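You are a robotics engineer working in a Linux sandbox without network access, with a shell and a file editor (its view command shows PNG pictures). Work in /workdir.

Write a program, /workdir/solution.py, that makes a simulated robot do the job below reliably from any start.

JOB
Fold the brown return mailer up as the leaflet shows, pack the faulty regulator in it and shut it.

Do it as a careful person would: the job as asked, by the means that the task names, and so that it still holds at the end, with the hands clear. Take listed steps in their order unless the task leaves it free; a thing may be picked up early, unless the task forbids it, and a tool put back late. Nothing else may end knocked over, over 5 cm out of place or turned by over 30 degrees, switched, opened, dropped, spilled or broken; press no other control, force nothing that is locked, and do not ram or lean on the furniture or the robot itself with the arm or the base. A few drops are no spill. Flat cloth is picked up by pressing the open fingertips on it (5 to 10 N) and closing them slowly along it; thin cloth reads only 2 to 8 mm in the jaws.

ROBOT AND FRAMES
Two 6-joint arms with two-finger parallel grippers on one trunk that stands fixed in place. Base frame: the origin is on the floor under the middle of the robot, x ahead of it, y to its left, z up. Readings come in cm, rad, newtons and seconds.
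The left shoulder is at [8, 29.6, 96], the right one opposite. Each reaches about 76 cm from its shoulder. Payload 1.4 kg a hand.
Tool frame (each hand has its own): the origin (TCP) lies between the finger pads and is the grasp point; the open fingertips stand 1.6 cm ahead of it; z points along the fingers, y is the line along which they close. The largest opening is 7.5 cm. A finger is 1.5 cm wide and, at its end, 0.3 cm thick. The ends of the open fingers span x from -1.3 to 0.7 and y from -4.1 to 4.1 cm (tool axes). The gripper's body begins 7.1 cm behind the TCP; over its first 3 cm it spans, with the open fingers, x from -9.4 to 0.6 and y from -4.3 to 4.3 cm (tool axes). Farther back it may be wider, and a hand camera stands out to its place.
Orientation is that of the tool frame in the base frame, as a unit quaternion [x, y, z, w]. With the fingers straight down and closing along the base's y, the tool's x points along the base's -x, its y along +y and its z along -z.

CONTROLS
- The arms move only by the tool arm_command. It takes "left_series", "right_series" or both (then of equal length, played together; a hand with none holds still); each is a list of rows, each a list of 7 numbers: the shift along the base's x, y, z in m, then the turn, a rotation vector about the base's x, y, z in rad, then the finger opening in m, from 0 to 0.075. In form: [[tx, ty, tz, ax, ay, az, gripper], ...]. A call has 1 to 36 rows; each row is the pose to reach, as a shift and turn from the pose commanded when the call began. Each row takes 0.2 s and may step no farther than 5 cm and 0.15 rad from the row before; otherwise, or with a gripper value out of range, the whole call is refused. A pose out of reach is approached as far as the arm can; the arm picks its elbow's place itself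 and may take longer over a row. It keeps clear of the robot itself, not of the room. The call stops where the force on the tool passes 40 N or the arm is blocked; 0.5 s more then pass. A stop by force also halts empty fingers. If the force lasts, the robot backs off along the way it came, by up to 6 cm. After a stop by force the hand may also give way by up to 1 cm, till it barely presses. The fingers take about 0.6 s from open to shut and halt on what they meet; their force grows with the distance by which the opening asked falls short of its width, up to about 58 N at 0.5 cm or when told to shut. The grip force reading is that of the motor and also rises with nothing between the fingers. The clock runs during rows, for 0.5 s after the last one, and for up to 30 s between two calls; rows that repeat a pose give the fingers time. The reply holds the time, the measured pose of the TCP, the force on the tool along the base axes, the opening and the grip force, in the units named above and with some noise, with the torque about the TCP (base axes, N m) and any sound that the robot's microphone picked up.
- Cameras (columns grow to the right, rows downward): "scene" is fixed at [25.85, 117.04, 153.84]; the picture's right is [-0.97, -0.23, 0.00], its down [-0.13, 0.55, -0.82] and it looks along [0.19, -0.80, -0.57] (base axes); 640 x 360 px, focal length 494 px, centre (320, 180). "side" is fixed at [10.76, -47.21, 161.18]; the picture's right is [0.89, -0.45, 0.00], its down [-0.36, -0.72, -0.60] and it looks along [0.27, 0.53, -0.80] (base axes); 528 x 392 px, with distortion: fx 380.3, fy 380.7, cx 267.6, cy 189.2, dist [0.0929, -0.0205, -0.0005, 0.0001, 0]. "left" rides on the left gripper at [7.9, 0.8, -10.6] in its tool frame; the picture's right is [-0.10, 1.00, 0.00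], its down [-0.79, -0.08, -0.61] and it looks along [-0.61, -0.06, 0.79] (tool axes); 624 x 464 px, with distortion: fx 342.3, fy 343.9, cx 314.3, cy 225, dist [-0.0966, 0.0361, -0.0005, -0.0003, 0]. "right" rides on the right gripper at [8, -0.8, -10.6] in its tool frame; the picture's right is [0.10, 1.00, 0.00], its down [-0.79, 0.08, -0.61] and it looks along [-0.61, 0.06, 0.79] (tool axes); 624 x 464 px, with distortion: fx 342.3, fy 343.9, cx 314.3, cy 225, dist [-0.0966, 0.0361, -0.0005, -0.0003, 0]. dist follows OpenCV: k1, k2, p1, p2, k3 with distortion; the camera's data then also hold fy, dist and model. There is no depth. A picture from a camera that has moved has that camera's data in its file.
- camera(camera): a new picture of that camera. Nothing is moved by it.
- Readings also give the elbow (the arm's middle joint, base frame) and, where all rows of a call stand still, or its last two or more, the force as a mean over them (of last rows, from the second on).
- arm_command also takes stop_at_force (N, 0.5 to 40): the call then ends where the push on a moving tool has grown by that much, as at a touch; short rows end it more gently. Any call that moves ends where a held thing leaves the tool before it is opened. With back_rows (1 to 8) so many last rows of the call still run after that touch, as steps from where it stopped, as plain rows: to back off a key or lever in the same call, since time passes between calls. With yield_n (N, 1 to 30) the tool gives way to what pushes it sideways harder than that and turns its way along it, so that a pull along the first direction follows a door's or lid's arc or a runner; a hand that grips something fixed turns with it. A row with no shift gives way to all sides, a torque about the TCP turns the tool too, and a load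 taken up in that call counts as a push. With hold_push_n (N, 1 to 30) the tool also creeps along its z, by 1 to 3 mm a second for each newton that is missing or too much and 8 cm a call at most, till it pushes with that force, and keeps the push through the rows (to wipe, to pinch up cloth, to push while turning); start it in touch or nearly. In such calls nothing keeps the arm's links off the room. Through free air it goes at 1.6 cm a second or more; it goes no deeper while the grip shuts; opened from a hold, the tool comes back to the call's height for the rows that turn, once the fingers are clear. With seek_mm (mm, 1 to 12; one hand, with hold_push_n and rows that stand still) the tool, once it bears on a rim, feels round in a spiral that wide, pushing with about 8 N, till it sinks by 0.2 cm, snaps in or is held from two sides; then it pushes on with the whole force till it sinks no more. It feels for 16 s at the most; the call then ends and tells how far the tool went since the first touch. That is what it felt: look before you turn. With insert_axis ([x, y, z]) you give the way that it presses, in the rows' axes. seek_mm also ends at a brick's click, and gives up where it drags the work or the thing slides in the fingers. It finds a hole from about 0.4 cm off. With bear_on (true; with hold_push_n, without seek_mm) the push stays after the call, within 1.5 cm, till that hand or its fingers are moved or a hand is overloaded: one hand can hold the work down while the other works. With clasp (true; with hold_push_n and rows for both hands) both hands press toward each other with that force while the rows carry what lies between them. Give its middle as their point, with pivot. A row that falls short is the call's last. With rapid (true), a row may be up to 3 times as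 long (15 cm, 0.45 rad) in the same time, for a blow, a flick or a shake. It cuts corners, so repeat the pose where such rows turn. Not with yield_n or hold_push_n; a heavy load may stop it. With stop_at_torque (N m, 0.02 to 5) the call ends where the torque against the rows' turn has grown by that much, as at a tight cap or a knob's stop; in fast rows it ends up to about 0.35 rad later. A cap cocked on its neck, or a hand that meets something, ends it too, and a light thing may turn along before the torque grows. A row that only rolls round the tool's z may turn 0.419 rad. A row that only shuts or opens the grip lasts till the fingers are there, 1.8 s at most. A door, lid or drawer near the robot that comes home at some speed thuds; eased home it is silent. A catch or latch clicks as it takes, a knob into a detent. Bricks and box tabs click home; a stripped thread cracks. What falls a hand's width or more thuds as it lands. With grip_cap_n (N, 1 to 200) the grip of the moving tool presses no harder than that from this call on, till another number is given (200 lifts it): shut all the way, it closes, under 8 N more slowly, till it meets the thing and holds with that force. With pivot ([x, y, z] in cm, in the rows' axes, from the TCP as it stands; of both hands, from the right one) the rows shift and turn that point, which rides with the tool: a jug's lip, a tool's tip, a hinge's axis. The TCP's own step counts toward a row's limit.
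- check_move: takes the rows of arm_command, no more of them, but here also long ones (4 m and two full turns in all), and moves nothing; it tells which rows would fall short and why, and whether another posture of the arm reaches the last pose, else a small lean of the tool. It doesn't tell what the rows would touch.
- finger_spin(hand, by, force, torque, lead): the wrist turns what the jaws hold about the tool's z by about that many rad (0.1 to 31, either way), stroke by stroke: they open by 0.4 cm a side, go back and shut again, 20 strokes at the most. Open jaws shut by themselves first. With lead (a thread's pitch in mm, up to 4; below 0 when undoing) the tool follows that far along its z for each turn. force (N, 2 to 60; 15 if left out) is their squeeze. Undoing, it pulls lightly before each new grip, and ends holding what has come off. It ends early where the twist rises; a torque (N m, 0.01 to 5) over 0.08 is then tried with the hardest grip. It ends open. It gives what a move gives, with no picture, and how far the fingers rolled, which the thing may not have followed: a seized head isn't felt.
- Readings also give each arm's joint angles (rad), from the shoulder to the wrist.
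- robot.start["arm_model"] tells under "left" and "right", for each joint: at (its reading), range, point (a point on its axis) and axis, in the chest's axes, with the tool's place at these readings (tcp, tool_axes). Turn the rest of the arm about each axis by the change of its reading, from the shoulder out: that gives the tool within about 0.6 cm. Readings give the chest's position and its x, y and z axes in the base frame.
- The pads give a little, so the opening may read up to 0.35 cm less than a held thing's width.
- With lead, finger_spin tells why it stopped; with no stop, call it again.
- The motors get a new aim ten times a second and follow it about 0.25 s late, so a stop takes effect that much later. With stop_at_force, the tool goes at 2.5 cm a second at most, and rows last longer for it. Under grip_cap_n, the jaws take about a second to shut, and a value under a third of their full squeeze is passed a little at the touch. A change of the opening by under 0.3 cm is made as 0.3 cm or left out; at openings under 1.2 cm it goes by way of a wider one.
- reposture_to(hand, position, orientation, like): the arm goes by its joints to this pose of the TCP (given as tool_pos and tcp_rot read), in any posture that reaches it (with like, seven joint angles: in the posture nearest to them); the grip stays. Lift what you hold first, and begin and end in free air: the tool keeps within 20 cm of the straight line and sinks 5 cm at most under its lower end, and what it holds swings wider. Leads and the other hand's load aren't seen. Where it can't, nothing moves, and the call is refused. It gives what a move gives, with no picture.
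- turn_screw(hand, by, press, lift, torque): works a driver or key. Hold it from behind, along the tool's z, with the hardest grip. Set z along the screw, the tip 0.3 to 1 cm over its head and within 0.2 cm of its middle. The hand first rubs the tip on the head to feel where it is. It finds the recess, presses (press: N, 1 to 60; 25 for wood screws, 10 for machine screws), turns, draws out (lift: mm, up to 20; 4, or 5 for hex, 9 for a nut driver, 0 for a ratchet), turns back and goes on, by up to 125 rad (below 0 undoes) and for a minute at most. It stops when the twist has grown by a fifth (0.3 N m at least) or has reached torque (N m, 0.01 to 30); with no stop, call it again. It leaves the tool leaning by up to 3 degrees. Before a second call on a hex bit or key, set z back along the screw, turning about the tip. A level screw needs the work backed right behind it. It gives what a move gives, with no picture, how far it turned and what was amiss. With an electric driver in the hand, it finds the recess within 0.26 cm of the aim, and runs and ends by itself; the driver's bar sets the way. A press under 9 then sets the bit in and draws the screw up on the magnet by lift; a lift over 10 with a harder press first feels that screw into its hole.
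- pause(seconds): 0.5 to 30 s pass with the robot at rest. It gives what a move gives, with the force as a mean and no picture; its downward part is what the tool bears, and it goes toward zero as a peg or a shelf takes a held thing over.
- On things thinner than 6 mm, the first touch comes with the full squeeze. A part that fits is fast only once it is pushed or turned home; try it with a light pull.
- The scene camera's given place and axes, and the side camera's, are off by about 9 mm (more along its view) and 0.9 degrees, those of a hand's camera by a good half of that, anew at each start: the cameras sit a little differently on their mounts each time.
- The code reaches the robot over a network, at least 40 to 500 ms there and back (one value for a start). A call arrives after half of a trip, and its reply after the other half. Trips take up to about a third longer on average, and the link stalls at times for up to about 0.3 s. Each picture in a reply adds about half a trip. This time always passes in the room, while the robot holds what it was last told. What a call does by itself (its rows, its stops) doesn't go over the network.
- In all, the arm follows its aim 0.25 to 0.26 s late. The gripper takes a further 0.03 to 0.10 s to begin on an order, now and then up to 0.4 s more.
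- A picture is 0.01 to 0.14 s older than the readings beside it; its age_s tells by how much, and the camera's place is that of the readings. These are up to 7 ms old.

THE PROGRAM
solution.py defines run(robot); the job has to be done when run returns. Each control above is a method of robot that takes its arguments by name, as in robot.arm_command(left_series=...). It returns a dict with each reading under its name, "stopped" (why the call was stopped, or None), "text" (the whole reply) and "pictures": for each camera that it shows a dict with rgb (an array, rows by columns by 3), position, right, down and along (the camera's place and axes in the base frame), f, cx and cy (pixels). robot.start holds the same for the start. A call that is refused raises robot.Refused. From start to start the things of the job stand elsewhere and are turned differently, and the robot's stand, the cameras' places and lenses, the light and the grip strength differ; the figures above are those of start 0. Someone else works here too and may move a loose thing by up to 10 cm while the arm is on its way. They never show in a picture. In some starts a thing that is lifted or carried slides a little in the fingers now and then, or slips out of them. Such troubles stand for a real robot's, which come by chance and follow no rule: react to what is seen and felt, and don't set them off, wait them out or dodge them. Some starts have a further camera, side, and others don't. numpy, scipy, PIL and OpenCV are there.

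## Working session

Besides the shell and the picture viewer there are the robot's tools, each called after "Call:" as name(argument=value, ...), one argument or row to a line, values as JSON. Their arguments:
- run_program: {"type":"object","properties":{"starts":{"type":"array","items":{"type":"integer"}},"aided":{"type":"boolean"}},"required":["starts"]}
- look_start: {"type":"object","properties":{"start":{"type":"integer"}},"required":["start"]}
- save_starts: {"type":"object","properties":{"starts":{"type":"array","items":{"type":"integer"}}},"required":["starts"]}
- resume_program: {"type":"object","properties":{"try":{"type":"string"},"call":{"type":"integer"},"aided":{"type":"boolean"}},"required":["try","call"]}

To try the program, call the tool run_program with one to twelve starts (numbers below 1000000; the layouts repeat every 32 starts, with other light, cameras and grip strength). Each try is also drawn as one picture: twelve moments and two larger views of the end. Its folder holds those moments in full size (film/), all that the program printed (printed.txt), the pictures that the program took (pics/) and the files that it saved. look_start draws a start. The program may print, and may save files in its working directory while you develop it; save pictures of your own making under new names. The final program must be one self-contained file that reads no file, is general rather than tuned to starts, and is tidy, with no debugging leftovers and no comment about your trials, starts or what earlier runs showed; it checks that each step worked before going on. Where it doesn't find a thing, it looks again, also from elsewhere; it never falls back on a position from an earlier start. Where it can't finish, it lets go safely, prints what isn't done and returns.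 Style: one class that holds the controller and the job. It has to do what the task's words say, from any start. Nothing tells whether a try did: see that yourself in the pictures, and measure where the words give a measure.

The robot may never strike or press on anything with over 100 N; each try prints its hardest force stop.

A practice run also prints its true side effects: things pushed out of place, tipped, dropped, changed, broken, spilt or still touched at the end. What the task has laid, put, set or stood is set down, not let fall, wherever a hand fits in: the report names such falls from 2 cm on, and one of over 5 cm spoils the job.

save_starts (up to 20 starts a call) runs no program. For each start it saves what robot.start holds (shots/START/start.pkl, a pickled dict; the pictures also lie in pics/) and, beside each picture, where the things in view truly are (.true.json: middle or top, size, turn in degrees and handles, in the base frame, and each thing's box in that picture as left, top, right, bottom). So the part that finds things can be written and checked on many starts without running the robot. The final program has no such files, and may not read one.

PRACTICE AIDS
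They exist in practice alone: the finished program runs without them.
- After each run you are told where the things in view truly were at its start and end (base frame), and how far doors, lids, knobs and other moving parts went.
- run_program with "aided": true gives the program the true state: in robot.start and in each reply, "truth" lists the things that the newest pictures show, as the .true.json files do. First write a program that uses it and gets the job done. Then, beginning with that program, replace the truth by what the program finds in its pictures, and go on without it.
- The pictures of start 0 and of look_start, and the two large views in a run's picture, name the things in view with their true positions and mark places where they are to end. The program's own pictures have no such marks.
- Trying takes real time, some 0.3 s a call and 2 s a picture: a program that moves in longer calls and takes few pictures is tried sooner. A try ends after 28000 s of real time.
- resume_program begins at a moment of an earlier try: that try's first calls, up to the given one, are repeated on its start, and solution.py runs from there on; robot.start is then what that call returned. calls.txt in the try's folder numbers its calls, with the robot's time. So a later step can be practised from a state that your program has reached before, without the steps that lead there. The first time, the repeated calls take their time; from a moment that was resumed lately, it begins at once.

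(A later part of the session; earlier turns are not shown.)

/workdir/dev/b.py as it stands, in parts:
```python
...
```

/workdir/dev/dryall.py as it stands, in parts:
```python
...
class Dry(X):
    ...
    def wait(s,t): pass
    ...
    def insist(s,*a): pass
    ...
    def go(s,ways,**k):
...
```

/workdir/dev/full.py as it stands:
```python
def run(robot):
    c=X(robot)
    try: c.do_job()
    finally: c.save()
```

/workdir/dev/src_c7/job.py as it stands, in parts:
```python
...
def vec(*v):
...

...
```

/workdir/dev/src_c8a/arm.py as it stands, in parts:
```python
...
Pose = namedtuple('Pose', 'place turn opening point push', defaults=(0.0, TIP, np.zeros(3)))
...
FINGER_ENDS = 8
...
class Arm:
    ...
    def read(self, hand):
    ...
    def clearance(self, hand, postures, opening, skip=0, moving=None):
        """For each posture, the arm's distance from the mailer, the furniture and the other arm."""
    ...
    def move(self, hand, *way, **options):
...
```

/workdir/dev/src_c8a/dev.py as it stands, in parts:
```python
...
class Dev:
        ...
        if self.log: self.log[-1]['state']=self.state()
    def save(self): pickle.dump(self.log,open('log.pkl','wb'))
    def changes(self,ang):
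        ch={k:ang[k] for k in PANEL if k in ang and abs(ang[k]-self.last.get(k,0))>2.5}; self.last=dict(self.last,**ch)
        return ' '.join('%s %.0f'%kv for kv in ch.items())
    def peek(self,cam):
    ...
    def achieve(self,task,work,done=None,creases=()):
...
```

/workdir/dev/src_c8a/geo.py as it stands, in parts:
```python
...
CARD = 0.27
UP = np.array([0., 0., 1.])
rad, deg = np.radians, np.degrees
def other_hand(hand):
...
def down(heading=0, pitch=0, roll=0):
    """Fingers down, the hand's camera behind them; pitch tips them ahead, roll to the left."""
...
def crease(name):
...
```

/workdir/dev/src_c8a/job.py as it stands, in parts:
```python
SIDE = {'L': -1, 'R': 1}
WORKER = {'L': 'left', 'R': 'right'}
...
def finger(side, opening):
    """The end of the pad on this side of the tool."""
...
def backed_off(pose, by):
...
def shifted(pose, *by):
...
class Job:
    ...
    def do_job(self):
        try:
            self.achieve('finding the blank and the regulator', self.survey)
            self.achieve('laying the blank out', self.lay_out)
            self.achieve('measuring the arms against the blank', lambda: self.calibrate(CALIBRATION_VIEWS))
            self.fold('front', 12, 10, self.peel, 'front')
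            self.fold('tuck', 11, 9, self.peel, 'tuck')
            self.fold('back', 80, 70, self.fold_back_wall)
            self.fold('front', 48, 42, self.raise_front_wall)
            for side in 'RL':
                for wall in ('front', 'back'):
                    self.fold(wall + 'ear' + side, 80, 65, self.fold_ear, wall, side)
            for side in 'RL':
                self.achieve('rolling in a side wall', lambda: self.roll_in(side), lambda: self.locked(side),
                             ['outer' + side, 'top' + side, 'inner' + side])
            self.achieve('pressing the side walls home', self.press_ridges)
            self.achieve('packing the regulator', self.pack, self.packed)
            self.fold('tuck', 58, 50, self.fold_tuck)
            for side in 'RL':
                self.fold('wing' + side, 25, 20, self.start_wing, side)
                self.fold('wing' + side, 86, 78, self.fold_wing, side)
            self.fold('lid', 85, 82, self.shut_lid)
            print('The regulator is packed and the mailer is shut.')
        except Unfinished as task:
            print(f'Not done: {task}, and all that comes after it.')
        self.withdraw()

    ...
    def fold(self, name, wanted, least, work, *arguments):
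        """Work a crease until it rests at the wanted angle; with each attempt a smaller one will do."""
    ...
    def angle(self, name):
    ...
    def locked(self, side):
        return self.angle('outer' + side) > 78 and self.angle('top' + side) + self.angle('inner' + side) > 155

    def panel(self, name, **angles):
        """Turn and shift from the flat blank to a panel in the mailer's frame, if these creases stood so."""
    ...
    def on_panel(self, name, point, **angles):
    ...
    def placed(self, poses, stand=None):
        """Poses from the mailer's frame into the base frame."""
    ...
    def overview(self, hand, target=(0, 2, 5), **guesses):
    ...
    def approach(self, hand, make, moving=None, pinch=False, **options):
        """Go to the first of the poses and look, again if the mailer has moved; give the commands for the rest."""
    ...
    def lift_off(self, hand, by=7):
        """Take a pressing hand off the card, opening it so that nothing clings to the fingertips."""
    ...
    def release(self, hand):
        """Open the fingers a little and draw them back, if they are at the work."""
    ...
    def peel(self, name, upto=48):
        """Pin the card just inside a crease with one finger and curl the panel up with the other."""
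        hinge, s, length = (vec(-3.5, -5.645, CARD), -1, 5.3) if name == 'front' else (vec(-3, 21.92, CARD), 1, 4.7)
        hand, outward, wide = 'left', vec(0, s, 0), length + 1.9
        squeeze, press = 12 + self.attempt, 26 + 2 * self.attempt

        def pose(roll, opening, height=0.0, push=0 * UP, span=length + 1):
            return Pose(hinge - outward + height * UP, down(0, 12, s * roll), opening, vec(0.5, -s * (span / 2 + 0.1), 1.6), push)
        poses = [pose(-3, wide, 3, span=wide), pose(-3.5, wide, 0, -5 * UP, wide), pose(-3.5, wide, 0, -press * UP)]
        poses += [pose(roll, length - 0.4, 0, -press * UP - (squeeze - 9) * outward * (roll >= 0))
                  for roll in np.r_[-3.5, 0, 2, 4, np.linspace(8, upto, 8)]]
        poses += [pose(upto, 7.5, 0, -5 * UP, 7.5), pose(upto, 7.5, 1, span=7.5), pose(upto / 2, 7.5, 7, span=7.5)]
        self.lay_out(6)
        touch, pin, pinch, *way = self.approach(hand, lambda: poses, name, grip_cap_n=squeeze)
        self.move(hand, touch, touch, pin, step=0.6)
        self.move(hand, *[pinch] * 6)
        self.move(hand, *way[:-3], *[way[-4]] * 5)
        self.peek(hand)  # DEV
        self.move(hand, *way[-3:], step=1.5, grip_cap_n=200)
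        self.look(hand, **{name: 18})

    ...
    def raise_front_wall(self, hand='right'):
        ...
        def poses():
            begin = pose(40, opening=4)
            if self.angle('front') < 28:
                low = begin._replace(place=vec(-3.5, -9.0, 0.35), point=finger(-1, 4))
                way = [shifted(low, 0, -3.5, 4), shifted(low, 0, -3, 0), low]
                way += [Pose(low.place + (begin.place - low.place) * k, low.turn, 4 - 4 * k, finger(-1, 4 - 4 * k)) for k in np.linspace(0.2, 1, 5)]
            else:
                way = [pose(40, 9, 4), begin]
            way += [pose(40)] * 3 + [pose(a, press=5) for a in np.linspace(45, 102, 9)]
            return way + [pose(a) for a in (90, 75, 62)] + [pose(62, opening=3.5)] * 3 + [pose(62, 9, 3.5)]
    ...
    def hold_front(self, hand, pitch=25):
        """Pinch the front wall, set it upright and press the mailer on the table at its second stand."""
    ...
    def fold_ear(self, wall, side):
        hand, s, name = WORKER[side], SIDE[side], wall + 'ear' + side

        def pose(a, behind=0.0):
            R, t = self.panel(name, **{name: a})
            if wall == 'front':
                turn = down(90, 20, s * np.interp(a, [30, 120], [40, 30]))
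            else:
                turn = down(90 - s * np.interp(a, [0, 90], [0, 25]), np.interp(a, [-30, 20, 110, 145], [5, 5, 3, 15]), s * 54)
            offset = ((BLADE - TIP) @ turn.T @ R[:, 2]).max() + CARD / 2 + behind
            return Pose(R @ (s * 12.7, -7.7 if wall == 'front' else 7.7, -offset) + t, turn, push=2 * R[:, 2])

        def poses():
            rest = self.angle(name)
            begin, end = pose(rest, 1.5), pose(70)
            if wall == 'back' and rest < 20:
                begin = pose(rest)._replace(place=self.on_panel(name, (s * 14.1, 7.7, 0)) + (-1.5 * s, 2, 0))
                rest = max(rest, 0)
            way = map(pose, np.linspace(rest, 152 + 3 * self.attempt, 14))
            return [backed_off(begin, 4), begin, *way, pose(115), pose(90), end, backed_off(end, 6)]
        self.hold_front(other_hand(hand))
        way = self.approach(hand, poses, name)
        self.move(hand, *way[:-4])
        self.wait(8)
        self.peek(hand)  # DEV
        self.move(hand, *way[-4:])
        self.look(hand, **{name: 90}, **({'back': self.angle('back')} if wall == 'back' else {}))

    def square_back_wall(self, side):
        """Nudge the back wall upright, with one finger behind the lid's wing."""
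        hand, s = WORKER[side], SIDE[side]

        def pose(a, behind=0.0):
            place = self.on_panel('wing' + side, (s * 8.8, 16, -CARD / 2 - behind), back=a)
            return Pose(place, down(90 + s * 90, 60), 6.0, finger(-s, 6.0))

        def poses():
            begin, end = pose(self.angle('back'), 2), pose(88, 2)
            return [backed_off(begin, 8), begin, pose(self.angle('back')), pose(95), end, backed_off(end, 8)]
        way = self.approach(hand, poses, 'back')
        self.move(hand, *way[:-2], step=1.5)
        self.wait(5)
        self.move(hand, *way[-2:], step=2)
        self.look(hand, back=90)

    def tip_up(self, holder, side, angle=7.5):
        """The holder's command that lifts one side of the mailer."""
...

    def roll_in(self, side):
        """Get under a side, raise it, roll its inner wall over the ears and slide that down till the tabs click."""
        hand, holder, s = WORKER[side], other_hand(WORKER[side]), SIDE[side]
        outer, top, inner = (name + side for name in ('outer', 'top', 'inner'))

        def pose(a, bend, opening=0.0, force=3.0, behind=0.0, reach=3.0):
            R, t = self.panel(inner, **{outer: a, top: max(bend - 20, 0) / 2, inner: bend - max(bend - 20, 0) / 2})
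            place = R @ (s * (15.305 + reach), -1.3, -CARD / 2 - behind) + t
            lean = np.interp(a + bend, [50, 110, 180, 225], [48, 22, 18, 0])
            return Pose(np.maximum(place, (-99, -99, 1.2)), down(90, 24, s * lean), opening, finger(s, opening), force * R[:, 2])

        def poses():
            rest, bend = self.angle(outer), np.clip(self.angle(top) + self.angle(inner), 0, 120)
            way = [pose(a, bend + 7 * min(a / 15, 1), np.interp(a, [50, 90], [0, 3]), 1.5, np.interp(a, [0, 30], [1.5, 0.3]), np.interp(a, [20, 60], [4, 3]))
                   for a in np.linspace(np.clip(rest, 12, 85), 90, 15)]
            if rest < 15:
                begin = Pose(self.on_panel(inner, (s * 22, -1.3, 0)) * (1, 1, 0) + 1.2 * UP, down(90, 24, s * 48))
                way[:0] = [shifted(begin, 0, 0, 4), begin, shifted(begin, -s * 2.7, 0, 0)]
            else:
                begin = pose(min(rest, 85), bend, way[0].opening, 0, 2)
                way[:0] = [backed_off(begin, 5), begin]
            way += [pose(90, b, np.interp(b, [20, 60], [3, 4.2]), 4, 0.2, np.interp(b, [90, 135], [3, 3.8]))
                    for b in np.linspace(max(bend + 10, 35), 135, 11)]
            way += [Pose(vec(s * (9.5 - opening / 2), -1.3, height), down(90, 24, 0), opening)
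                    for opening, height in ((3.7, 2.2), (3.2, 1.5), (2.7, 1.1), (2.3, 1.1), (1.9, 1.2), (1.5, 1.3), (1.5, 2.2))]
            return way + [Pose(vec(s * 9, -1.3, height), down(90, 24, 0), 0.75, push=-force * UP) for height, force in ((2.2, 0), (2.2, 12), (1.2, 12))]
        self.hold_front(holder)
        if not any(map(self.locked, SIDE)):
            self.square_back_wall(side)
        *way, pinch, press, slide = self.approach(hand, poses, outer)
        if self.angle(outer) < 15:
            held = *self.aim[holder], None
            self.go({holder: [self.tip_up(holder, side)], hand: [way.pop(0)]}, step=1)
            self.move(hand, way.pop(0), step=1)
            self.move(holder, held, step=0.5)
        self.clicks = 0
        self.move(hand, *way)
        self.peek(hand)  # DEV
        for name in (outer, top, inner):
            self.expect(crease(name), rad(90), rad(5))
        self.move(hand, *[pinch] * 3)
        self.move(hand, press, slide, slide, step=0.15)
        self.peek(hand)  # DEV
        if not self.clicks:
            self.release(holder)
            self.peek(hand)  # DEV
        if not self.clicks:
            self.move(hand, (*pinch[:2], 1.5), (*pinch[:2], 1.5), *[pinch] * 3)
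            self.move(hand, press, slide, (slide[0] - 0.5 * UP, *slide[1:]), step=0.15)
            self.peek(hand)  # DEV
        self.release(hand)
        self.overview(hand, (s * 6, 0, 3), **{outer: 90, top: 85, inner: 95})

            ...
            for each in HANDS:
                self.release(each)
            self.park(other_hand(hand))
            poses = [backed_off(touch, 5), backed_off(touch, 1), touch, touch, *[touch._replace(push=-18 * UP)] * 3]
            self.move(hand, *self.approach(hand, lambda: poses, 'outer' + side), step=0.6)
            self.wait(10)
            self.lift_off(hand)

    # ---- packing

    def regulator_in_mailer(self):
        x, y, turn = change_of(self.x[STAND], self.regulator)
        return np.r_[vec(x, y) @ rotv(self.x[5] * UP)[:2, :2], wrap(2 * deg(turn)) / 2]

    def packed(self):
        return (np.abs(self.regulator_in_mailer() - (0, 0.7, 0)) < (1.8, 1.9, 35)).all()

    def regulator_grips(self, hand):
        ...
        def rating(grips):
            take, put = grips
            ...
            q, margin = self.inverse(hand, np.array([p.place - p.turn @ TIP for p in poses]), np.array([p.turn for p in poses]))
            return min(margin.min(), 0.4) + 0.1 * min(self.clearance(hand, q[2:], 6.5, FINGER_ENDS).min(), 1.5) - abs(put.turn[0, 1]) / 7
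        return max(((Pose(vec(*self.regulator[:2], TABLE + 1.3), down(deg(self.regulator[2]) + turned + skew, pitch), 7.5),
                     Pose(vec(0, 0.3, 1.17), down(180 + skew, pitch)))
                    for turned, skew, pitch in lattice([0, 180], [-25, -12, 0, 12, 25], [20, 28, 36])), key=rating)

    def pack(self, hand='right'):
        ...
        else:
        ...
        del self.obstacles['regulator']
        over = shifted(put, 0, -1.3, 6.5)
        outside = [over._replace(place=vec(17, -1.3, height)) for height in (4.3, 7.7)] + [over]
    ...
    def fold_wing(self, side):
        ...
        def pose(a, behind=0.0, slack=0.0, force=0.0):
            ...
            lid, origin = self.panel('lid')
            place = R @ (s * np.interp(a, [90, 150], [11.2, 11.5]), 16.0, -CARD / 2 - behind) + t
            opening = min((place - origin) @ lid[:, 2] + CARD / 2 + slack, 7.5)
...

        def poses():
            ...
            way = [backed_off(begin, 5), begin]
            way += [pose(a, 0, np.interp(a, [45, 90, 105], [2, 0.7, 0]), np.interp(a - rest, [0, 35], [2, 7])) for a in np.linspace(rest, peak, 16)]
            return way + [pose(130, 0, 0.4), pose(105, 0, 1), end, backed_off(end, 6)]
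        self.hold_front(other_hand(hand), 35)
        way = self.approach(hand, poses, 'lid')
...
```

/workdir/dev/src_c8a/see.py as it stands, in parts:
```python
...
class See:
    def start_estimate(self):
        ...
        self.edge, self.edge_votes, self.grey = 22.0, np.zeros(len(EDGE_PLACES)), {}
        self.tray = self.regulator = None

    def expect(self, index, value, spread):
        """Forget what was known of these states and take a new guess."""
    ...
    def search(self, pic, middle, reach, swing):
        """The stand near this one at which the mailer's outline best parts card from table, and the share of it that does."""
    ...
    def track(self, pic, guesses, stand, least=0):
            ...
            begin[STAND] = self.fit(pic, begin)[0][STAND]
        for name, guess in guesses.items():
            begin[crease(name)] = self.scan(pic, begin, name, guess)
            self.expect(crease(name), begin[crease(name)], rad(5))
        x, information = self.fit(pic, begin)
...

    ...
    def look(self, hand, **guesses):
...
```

```bash
cd /workdir; cut -c1-170 runs/062_start21/printed.txt | grep -v "^   plan" | sed -n 1,200p | awk 'NR>28' | head -120
```

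```text
#145 l (44.5 10.9 -85) err(-0.6 0.7 1.5) front 89 |  518/8 s5 f0.41
#147 l (44.6 11.0 -85) err(-0.5 0.8 1.1)  |  461/4 s8 
#150 peek l  frontearL 161 F [-1.22  3.22 -0.9 ] w 0.0
#152 l (44.6 10.9 -84) err(-0.5 0.7 1.5) frontearL 96 | frontearL=95 942/16 s6 
== 11 folding the crease "backearL" 152
#154 l (44.5 10.8 -85) err(-0.6 0.6 1.1)  |  559/24 s2 
#157 peek l  back 74 backearL 152 F [-0.6  -1.05  2.6 ] w 0.0
#159 l (44.5 10.7 -85) err(-0.7 0.5 1.3) backearL 90 | back=75 backearL=91 1083/21 s3 
== 12 rolling in a side wall 159
#161 r (45.8 11.0 -82) err(-1.0 0.7 0.7) front 52 | front=53 1174/29 s25 
#164 l (46.0 11.0 -81) err(-0.8 0.7 1.2)  |  637/23 s3 
   pinch 0.22
#168 r (42.5 11.3 -84) err(-1.0 0.8 0.9) front 89 back 77 |  660/7 s11 f0.28
#170 r (42.7 11.5 -83) err(-0.8 1.0 1.5)  |  284/3 s8 
#174 r (42.5 11.8 -84) err(-1.0 1.3 0.9) back 92 | back!(92)=102 199/19 s4 
#176 r (43.3 11.4 -84) err(-0.2 0.9 0.8)  |  489/6 s78 
  #180 ['stopped in row 33 (right hand): the held thing left the tool; the commanded pose is now the measured one']
#182 peek r tilt 1 outerR 89 topR 74 innerR 97 frontearR 90 F [-0.55  0.56 -5.8 ] w 1.48
#185 peek r  topR 71 innerR 109 F [ 0.35 -3.35 19.1 ] w 0.95
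#187 l (43.0 10.9 -84) err(-0.3 0.5 1.7) t2 front 83 topR 76 innerR 105 | front=80 topR!(76)=93 innerR!(105)=92 1042/15 s15 
#188 peek r tilt 2  F [ 1.62 -3.88 18.9 ] w 0.9
#191 peek r tilt 2  F [ 1.57 -6.39 28.9 ] w 0.88
#195 r (42.8 10.9 -84) err(-0.5 0.8 1.0)  | outerR=89 topR!(76)=60 innerR=96 543/6 s4 f0.44
== 13 rolling in a side wall 195
#199 r (42.5 10.9 -84) err(-0.8 0.8 1.2)  | topR!(76)=60 innerR!(103)=96 1035/8 s3 
   pinch 0.22
#203 l (42.7 10.8 -84) err(-0.6 0.6 1.3) front 90 | topR!(76)=60 498/3 s7 f0.32
#205 l (42.7 10.7 -84) err(-0.6 0.5 1.0)  | topR!(76)=61 innerR!(103)=96 513/7 s6 
  #209 ['stopped in row 33 (left hand): the held thing left the tool; the commanded pose is now the measured one']
#211 peek l  outerL 89 topL 71 innerL 101 frontearL 90 F [ 1.64  2.35 -2.8 ] w 1.51
  #213 ['heard: click, click']
#214 peek l  topL 81 F [-1.44 -5.49 24.2 ] w 0.97
#218 l (42.5 10.9 -83) err(-0.6 0.5 1.0)  | outerL=88 topL!(80)=87 innerL=93 topR!(77)=61 449/1 s3 f0.29
== 14 pressing the side walls home 218
#220 r (42.4 11.3 -84) err(-0.7 0.9 0.6)  | front=90 topL!(80)=88 topR!(77)=61 innerR!(102)=95 1051/20 s10 
#224 r (42.3 11.3 -83) err(-0.8 0.9 1.0)  | topR!(77)=66 innerR!(102)=94 1039/1 s18 
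  #225 ['heard: click, click']
#230 l (42.4 10.3 -81) err(-0.7 0.9 0.8) topR 93 innerR 87 | topR!(93)=66 innerR!(87)=95 1030/4 s20 
== 15 packing the regulator 233
#236 r (42.4 10.2 -81) err(-0.7 0.8 1.0) topL 92 | topL!(92)=82 frontearL!(90)=96 topR!(93)=65 innerR!(87)=95 687/4 s4 f0.67
#240 reg [  46.74  -26.92 -173.31] [1.24 2.03] ([47.3, -27.8, 76.0], 5.0, 0)
   label [ 46.78 -26.85  -3.05] [ 46.74 -26.92  -3.02]
   grip 5.05
#246 peek r tilt 1 innerL 87 F [ 4.29 -6.76  0.5 ] w 5.05
  #247 ['the right forearm leant on something, up to 7 N']
  #248 ['the right forearm leant on something, up to 7 N']
#252 reg [43.52 10.88 96.81] [1.32 2.1 ] ([44.1, 10.3, 75.9], 96.0, 0)
== 16 folding the crease "tuck" 252
#255 l (42.5 10.3 -81) err(-0.7 0.9 0.8) back 89 tuck 21 | topL!(92)=82 innerL!(87)=98 frontearL!(90)=96 topR!(93)=66 innerR!(87)=95 643/38 s3 
   pinch 0.22
#259 r (42.6 10.2 -81) err(-0.6 0.8 0.8)  | topL!(92)=82 innerL!(87)=98 frontearL!(90)=96 topR!(93)=66 innerR!(87)=94 557/18 s4 f0.41
#261 r (42.6 10.3 -81) err(-0.6 0.9 0.7)  | topL!(92)=82 innerL!(87)=98 frontearL!(90)=96 topR!(93)=66 innerR!(87)=94 0/0 s0 
   pinch 0.2
#266 peek r  tuck 113 F [ 0.9  -1.35  5.8 ] w 3.22
#268 r (42.8 10.3 -81) err(-0.4 0.9 0.8) tuck 66 | lid=0 tuck=67 topL!(92)=82 innerL!(87)=98 frontearL!(90)=96 topR!(92)=67 519/34 s8 
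== 17 folding the crease "wingR" 268
#270 r (42.6 10.3 -81) err(-0.6 0.9 1.0)  | topL!(92)=79 innerL!(87)=96 frontearL!(90)=96 topR!(92)=68 innerR!(87)=94 216/8 s3 
   pinch 0.22
#273 r (42.8 10.3 -81) err(-0.4 0.9 0.6) wingR 33 | lid=2 topL!(92)=77 innerL!(87)=97 frontearL!(90)=96 topR!(92)=67 innerR!(87)=94 wingR=32 258/16 s6 
== 18 folding the crease "wingR" 273
#275 r (42.7 10.3 -82) err(-0.5 0.9 0.4)  | topL!(92)=77 innerL!(87)=97 frontearL!(90)=96 topR!(92)=68 innerR!(87)=93 234/3 s4 
#278 peek r  wingR 113 F [11.25 -1.88  3.1 ] w 1.98
#280 r (42.9 11.0 -78) err(-0.6 0.9 0.6) wingR 67 | lid=-0 topL!(92)=78 innerL!(87)=97 frontearL!(90)=96 topR!(92)=68 innerR!(87)=93 wingR=64 234/2 s21 
   not yet folding the crease "wingR" [64]
#282 r (42.7 11.1 -78) err(-0.7 1.1 1.2)  | topL!(92)=78 innerL!(87)=97 frontearL!(90)=96 topR!(92)=68 235/2 s3 
#285 peek r  wingR 161 F [ 2.9  -0.32 -0.1 ] w 1.82
#287 r (42.7 11.1 -79) err(-0.7 1.1 0.5) wingR 96 | lid=-1 topL!(92)=78 innerL!(87)=97 frontearL!(90)=96 topR!(92)=69 innerR!(87)=93 wingR=92 235/0 s3 
== 19 folding the crease "wingL" 287
#289 l (42.7 10.9 -78) err(-0.7 0.9 1.2)  | front=91 innerL!(87)=95 frontearL!(90)=96 topR!(92)=71 innerR!(87)=97 634/14 s16 
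#292 r (42.7 10.7 -78) err(-0.7 0.7 1.0)  | innerL!(87)=94 topR!(92)=70 innerR!(87)=97 815/33 s5 
   pinch 0.22
#296 l (43.0 10.8 -78) err(-0.4 0.8 1.2)  | innerL!(87)=93 topR!(92)=70 innerR!(87)=97 383/10 s7 f0.30
#298 l (42.8 10.9 -79) err(-0.6 0.9 0.8)  | topR!(92)=71 innerR!(87)=96 186/5 s4 
   pinch 0.22
#301 l (42.9 10.9 -78) err(-0.6 0.9 1.7) wingL 33 | lid=-1 wingL=31 topR!(92)=71 innerR!(87)=96 167/6 s2 
== 20 folding the crease "wingL" 301
#303 l (42.9 10.8 -79) err(-0.6 0.8 0.5)  | topR!(92)=73 innerR!(87)=96 244/5 s6 
#306 peek l  wingL 113 F [-9.68 -1.08  1.2 ] w 1.99
#308 l (43.6 10.2 -82) err(-0.5 1.0 1.8) wingL 66 | lid=-1 wingL!(66)=81 topR!(92)=72 innerR!(87)=96 218/1 s23 
   not yet folding the crease "wingL" [81]
#310 l (43.5 10.1 -83) err(-0.6 0.9 0.6)  | wingL!(66)=77 topR!(92)=72 innerR!(87)=96 249/1 s3 
#313 peek l  wingL 164 F [-1.8   0.92 -0.5 ] w 1.66
#315 l (43.5 10.1 -83) err(-0.6 0.8 0.8) wingL 98 | lid=-1 wingL=96 topR!(92)=73 innerR!(87)=96 218/0 s2 
== 21 folding the crease "lid" 315
#318 r (43.6 10.3 -82) err(-0.5 1.0 1.1)  | front=90 topR!(92)=77 innerR!(87)=95 798/31 s8 
#321 r (43.5 10.3 -83) err(-0.6 1.0 0.6)  | topR!(92)=78 innerR!(87)=95 390/9 s3 
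#324 l (43.6 10.2 -83) err(-0.5 0.9 0.9)  | topR!(92)=79 innerR!(87)=95 281/2 s1 
#326 peek l  lid 63 tuck 106 F [1.53 0.11 3.3 ] w 3.56
#328 peek l  lid 72 tuck 103 F [-2.46 -5.03 10.9 ] w 3.85
#331 peek l  lid 91 tuck 88 F [ 0.66  1.23 11.1 ] w 5.03
#337 l (43.5 10.1 -83) err(-0.5 0.9 1.4)  | lid=90 topR!(92)=80 innerR!(87)=96 447/4 s9 f0.79
The regulator is packed and the mailer is shut.
```

```bash
cd /workdir; cat dev/st.py dev/mont.py dev/base.py; cut -c1-170 runs/060_start21/printed.txt | grep -v "^   plan" | sed -n '/== 4/,$p' | head -40
```

```text
exec(open('/workdir/dev/base.py').read())
L=load(sys.argv[1]); c=offline(21)
for n in map(int,sys.argv[2:]):
    e=[e for e in L if e['n']==n][0]; c.__dict__.update(pickle.loads(e['state'])); c.reply=e['r']; B=rotv([0,0,-c.x[5]])
    for h in HANDS:
        p,R=c.tool(h); print(n,h,'tip',c.inB(p+R@TIP),'z',B@R[:,2],'x',B@R[:,0],'F',B@c.force(h),'w',e['r'][h+'_width'],e['r'][h+'_grip_force'])
import sys,glob,os,pickle
from PIL import Image, ImageDraw
# usage: mont.py run cols width n1 n2 a-b ...   (call numbers of pictures; none = all)
run=sys.argv[1]; cols=int(sys.argv[2]); W=int(sys.argv[3])
d=sorted(glob.glob(f'/workdir/runs/{run}*'))[-1]
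L=[e for e in pickle.load(open(d+'/log.pkl','rb')) if e['kind']=='pic']
if len(sys.argv)>4:
    want=[]
    for a in sys.argv[4:]:
        if '-' in a: lo,hi=map(int,a.split('-')); want+=range(lo,hi+1)
        else: want.append(int(a))
    L=[e for e in L if e['n'] in want]
Hh=int(W*464/624)
im=Image.new('RGB',(W*cols,Hh*((len(L)+cols-1)//cols)))
for i,e in enumerate(L):
    a=Image.fromarray(e['pic']['rgb']); k=min(W/a.width,Hh/a.height); a=a.resize((int(a.width*k),int(a.height*k)),Image.LANCZOS)
    ImageDraw.Draw(a).text((4,4),'%d %s %s'%(e['n'],e['cam'],e['tag']),fill='yellow',stroke_width=1,stroke_fill='black'); im.paste(a,(i%cols*W,i//cols*Hh))
im.save('/workdir/dev/m.png'); print(len(L),im.size)
import pickle,sys,glob
_d=pickle.load(open('/workdir/shots/0/start.pkl','rb')); MODEL=_d['arm_model']
for _f in ['geo.py','arm.py','see.py','job.py','dev.py']: exec(open('/workdir/src/'+_f).read())
class Fake:
    def __init__(s,d): s.start=d
def offline(start=0): return X(Fake(pickle.load(open('/workdir/shots/%d/start.pkl'%start,'rb'))))
def load(run): return pickle.load(open(sorted(glob.glob('/workdir/runs/%s*'%run))[-1]+'/log.pkl','rb'))
```

```bash
cd /workdir; ls runs/062_start21 | head; ls runs/062_start21/pics | wc -l; du -sh runs; tail -3 runs/062_start21/calls.txt
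python3 - <<'E'
import re
p='/workdir/src/job.py'; s=open(p).read()
def rep(a,b,n=1):
    global s
    assert s.count(a)>=1,a
    assert n!=1 or s.count(a)==1,(a,s.count(a))
    s=s.replace(a,b)
rep("self.fold('front', 12, 10, self.peel, 'front')","self.fold('front', 25, 15, self.peel, 'front')")
rep("""                self.achieve('rolling in a side wall', lambda: self.roll_in(side), lambda: self.locked(side),
                             ['outer' + side, 'top' + side, 'inner' + side])
            self.achieve('pressing the side walls home', self.press_ridges)
""","""                self.clicks = 0
                self.achieve('rolling in a side wall', lambda: self.roll_in(side), lambda: self.locked(side),
                             ['outer' + side, 'top' + side, 'inner' + side])
""")
rep("""        return self.angle('outer' + side) > 78 and self.angle('top' + side) + self.angle('inner' + side) > 155
""","""        return 'outer' + side in self.fixed
""")
rep("""        self.move(hand, *way[:-3], *[way[-4]] * 5)
""","""        self.move(hand, *way[:-3])
        self.wait(8 if name == 'front' else 1)
""")
rep("self.look(hand, **{name: 18})","self.look(hand, **{name: max(18, self.angle(name) + 8)})")
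rep("low = begin._replace(place=vec(-3.5, -9.0, 0.35), point=finger(-1, 4))","low = begin._replace(place=vec(-3.5, -9.0, 0.7), point=finger(-1, 4))")
rep("""        self.look(hand, back=90)

    def tip_up""","""        self.expect(crease('back'), rad(90), rad(2))

    def tip_up""")
# roll_in
a=s.index("    def roll_in(self, side):"); b=s.index("    # ---- packing")
s=s[:a]+'''    def roll_in(self, side):
        """Get under a side, raise it, roll its inner wall over the ears and press that down till the tabs click."""
        hand, holder, s = WORKER[side], other_hand(WORKER[side]), SIDE[side]
        outer, top, inner = (name + side for name in ('outer', 'top', 'inner'))

        def pose(a, bend, opening=0.0, force=3.0, behind=0.0, reach=3.0):
            R, t = self.panel(inner, **{outer: a, top: max(bend - 20, 0) / 2, inner: bend - max(bend - 20, 0) / 2})
            place = R @ (s * (15.305 + reach), -1.3, -CARD / 2 - behind) + t
            lean = np.interp(a + bend, [50, 110, 180, 225], [48, 22, 18, 0])
            return Pose(np.maximum(place, (-99, -99, 1.2)), down(90, 24, s * lean), opening, finger(s, opening), force * R[:, 2])

        def astride(opening, height):
            return Pose(vec(s * (9.5 - opening / 2), -1.3, height), down(90, 24, 0), opening)

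        def poses():
            rest, bend = self.angle(outer), np.clip(self.angle(top) + self.angle(inner), 0, 180)
            if rest < 15:
                begin = Pose(self.on_panel(inner, (s * 22, -1.3, 0)) * (1, 1, 0) + 1.2 * UP, down(90, 24, s * 48))
                way = [shifted(begin, 0, 0, 4), begin, shifted(begin, -s * 2.7, 0, 0)]
            else:
                begin = pose(min(rest, 85), min(bend, 120), np.interp(rest, [50, 90], [0, 3]), 0, 2)
                way = [backed_off(begin, 5), begin]
            way += [pose(a, min(bend, 120) + 7 * min(a / 15, 1), np.interp(a, [50, 90], [0, 3]), 1.5,
                         np.interp(a, [0, 30], [1.5, 0.3]), np.interp(a, [20, 60], [4, 3])) for a in np.linspace(np.clip(rest, 12, 85), 90, 15)]
            way += [pose(90, b, np.interp(b, [20, 60], [3, 4.2]), 4, 0.2, np.interp(b, [90, 135], [3, 3.8]))
                    for b in np.linspace(np.clip(bend + 10, 35, 130), 135, 11)]
            if rest > 75 and bend > 135:
                way = [shifted(astride(5.5, 10), s, 0, 0), shifted(astride(5.5, 4), s, 0, 0)]
            way += [astride(*step) for step in ((3.7, 2.2), (3.2, 1.5), (2.7, 1.1), (2.3, 1.1), (1.9, 1.2), (1.5, 1.3), (1.5, 2.2))]
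            return way + [Pose(vec(s * 9, -1.3, height), down(90, 24, 0), 0.75, push=-force * UP) for height, force in ((2.2, 0), (2.2, 12), (1.2, 12))]
        self.hold_front(holder)
        if not self.fixed:
            self.square_back_wall(side)
        *way, pinch, press, slide = self.approach(hand, poses, outer)
        if self.angle(outer) < 15:
            held = *self.aim[holder], None
            self.go({holder: [self.tip_up(holder, side)], hand: [way.pop(0)]}, step=1)
            self.move(hand, way.pop(0), step=1)
            self.move(holder, held, step=0.5)
        self.move(hand, *way)
        self.peek(hand)  # DEV
        for name in (outer, top, inner):
            self.expect(crease(name), rad(90), rad(3))
        self.move(hand, *[pinch] * 3)
        self.move(hand, press, slide, slide, step=0.15)
        self.peek(hand)  # DEV
        self.release(hand)
        if not self.clicks:
            self.overview(hand, (s * 6, 0, 3), **{outer: 90, top: 80, inner: 100})
        if self.clicks or self.angle(outer) > 78 and self.angle(top) + self.angle(inner) > 135:
            self.press_ridge(side)
        if self.clicks >= 2 - self.attempt // 2:
            self.fixed += [outer, top, inner, 'frontear' + side, 'backear' + side]

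    def press_ridge(self, side):
        """Press a side wall home, so that its top is flat for the lid to lie on."""
        hand, touch = WORKER[side], Pose(vec(SIDE[side] * 8.75, 0, 5.6), down(90, 24, 0), push=-3 * UP)
        poses = [backed_off(touch, 5), backed_off(touch, 1), touch, touch, *[touch._replace(push=-(18 + 3 * self.attempt) * UP)] * 3]
        self.move(hand, *self.approach(hand, lambda: poses, 'outer' + side), step=0.6)
        self.wait(10)
        self.peek(hand)  # DEV
        self.lift_off(hand)

'''+s[b:]
# pack
rep("return min(margin.min(), 0.4) + 0.1 * min(self.clearance(hand, q[2:], 6.5, FINGER_ENDS).min(), 1.5) - abs(put.turn[0, 1]) / 7",
    "return min(margin.min(), 0.3) + 0.15 * min(self.clearance(hand, q[2:], 6.5, FINGER_ENDS).min(), 1) - abs(put.turn[0, 1]) / 10")
rep("Pose(vec(0, 0.3, 1.17), down(180 + skew, pitch)))","Pose(vec(0, -0.3, 1.17), down(180 + skew, pitch)))")
rep("[-25, -12, 0, 12, 25], [20, 28, 36])","[-25, -12, 0, 12, 25], [20, 30, 40])")
rep("over = shifted(put, 0, -1.3, 6.5)","over = shifted(put, 0, -1, 6.5)")
rep("(0, 0.7, 0)) < (1.8, 1.9, 35)","(0, 0.4, 0)) < (1.8, 1.9, 35)")
# wing
rep("np.interp(a, [90, 150], [11.2, 11.5]), 16.0","np.interp(a, [90, 120], [11.2, 11.8]), 16.0")
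rep("""            way += [pose(a, 0, np.interp(a, [45, 90, 105], [2, 0.7, 0]), np.interp(a - rest, [0, 35], [2, 7])) for a in np.linspace(rest, peak, 16)]
""","""            way += [pose(a, 0, np.interp(a, [45, 90, 105], [2, 0.7, 0]), np.interp(a - rest, [0, 35], [2, 7]))
                    for a in np.r_[np.linspace(min(rest, 100), 120, 14), np.linspace(124, peak, 10)]]
""")
rep("""        self.move(hand, *way[:-4])
        self.wait(10)
        self.peek(hand)  # DEV
        self.move(hand, *way[-4:])
        self.look(hand, **{name: 90}, lid=self.angle('lid'))
""","""        self.move(hand, *way[:-14])
        self.insist(hand, *self.placed([pose(120)]))
        self.wait(3)
        self.peek(hand)  # DEV
        self.move(hand, *way[-14:-4])
        self.wait(10)
        self.peek(hand)  # DEV
        self.move(hand, *way[-4:])
        self.overview(hand, (s * 6, 3, 10), **{name: 90}, lid=self.angle('lid'))
""")
open(p,'w').write(s)
p='/workdir/src/see.py'; s=open(p).read()
rep("self.tray = self.regulator = None","self.tray, self.regulator, self.fixed = None, None, []")
rep("""        for name, guess in guesses.items():
            self.expect(crease(name), rad(guess), rad(20))
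""","""        for name in self.fixed:
            self.expect(crease(name), rad(90), rad(1))
        for name, guess in guesses.items():
            self.expect(crease(name), rad(guess), rad(20))
""")
open(p,'w').write(s)
p='/workdir/src/dev.py'; s=open(p).read()
rep("import pickle\n","import pickle,builtins\nLOG=[]\ndef print(*a):\n    LOG.append(' '.join(map(str,a)))\n    if __name__=='__main__' and 'Fake' in globals(): builtins.print(*a)\n")
rep("def save(self): pickle.dump(self.log,open('log.pkl','wb'))","def save(self):\n        pickle.dump(self.log,open('log.pkl','wb')); open('log.txt','w').write('\\n'.join(LOG)+'\\n'); builtins.print(self.stage,self.n,LOG[-1][:150])")
open(p,'w').write(s)
E
cat dev/dryall.py; python3 dev/dryall.py 21 | tail -5
```

```text
calls.txt
film
film.png
log.pkl
pics
printed.txt
solution.py
168
1.5G	runs
336 852.0 s arm_command
337 852.1 s camera
338 856.2 s arm_command
"""offline dry run of the whole job with ideal physics: reach, clearance, strokes"""
exec(open('/workdir/dev/base.py').read())
import json,io,contextlib,time,os
class Refused(Exception): pass
Fake.Refused=Refused
class Dry(X):
    adrift=property(lambda s:set(),lambda s,v:None)
    def note(s,*a,**k): pass
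    def restate(s): pass
    def wait(s,t): pass
    def check_pinch(s,h): pass
    def insist(s,*a): pass
    def picture(s,h): return None
    def find_label(s,p): return s.regulator
    def calibrate(s,v): pass
    def look(s,h,**g):
        for k,v in g.items(): s.x[crease(k)]=rad(v)
    def overview(s,h,target=(0,2,5),**g):
        s.look(h,**g); s.look_from_afar(h,s.at(*target),32)
    def find_mailer(s,**g): 
        if s.tray is None: s.err=np.abs(change_of(s.x[STAND],s.true)*(1,1,57.3)); s.x[STAND]=s.true
    def find_regulator(s):
        if s.regulator is None: s.regulator=s.reg
        s.look_from_afar('right',vec(*s.regulator[:2],77),22,pitch=-8)
        s.obstacles['regulator']=vec(*s.regulator[:2]-4,TABLE),vec(*s.regulator[:2]+4,TABLE+3.8)
    def drag(s,c,**k):
        X.drag(s,c); s.strokes+=1; s.minroom=min(s.minroom,s.room(s.x[STAND],OUTLINE))
    def go(s,ways,**k):
        for h,w in ways.items():
            rows=s.rows(h,w,3,.13); p,R,g=rows[-1]; s.aim[h]=p,R; s.opening[h]=g
            q=s.inverse(h,p,R)[0]+s.x[OFFSET[h]]
            s.reply=dict(s.reply); s.reply[h+'_tool_pos']=p; s.reply[h+'_tcp_rot']=Rotation.from_matrix(R).as_quat(); s.reply[h+'_joint angles']=np.insert(q,2,0); s.reply[h+'_width']=5.08 if g==0 and sys._getframe(2).f_code.co_name=='pack' else g
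            s.clicks=2
    def plan(s,h,poses,moving=None,*a,**k):
        f=sys._getframe(1); f=f.f_back if f.f_code.co_name=='approach' else f
        try: return X.plan(s,h,poses,moving,*a,**k)
        finally:
            key=f.f_code.co_name+str(f.f_locals.get('name',f.f_locals.get('side','')))+h[0]
            s.worst[key]=s.planned
def dry(n):
    c=Dry(Fake(pickle.load(open('/workdir/shots/%d/start.pkl'%n,'rb'))))
    T={t['name']:t for f in glob.glob('/workdir/shots/%d/**/*.true.json'%n,recursive=True) for t in (lambda d:d if isinstance(d,list) else d['things'])(json.load(open(f)))}
    m,r=T['brown return mailer'],T['faulty regulator']
    c.true=vec(*m['centre'][:2],rad(m['yaw'])); c.reg=vec(*r['centre'][:2],rad(r['yaw'])); c.strokes=0; c.minroom=99; c.worst={}
    return c
if __name__=='__main__':
  for n in map(int,sys.argv[1:]):
    c=dry(n); out=io.StringIO(); t=time.time()
    with contextlib.redirect_stdout(out): c.do_job()
    L=out.getvalue().split('\n'); open('/workdir/dev/dry%d.txt'%n,'w').write(out.getvalue())
    print(n,'err',c.err.round(),'e%.0f'%c.edge,'A',c.first_stand()[:2],'B',c.second_stand()*(1,1,57.3),'str',c.strokes,'room %.1f'%c.minroom,'%.0fs'%(time.time()-t),[l for l in L if l.startswith('Not done')],
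          ' '.join('%s:%.0f/%.2f/%.1f'%(k,*v) for k,v in c.worst.items() if v[0]>17 or v[1]<.05 or v[2]<-1))
21 err [0. 0. 2.] e22 A [39.5 15. ] B [ 42.    11.   -84.01] str 1 room 2.1 25s [] 
```

```bash
cd /workdir; cat > dev/s.py <<'E'
"""s.py first [last]: one block per try with what went amiss"""
import sys,glob,re
lo=int(sys.argv[1]); hi=int(sys.argv[2]) if len(sys.argv)>2 else 9999
for d in sorted(glob.glob('/workdir/runs/*')):
    k=int(d.split('/')[-1].split('_')[0])
    if not lo<=k<=hi: continue
    try: L=open(d+'/log.txt').read().split('\n')
    except Exception: print(d,'no log',open(d+'/printed.txt').read()[-600:]); continue
    print('##',d.split('/')[-1],open(d+'/calls.txt').read().split('\n')[-2],'drags',sum(l.startswith('  drag') for l in L),'|',L[-2][:90]); st=''
    for l in L:
        if l.startswith('=='): st=l.split()[1]
        elif l.startswith(('Trouble','   not yet','   at #','Not done')) or (l.startswith('  #') and not re.search("left the tool|'heard: click(, click)?'\]",l)): print('  [%s]'%st,l.strip()[:170])
    p=open(d+'/printed.txt').read()
    if 'Traceback' in p: print(p[-700:])
E
cat > dev/l.sh <<'E'
#!/bin/bash
# l.sh RUN from to : log between stages
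awk -v a=$2 -v b=${3:-$2} '/^==/{s=$2} s>=a&&s<=b' /workdir/runs/$1*/log.txt | cut -c1-${W:-150}
E
chmod +x dev/l.sh; python3 dev/b.py full.py; cp -r src dev/src_c9a
```

```text
(no output)
```

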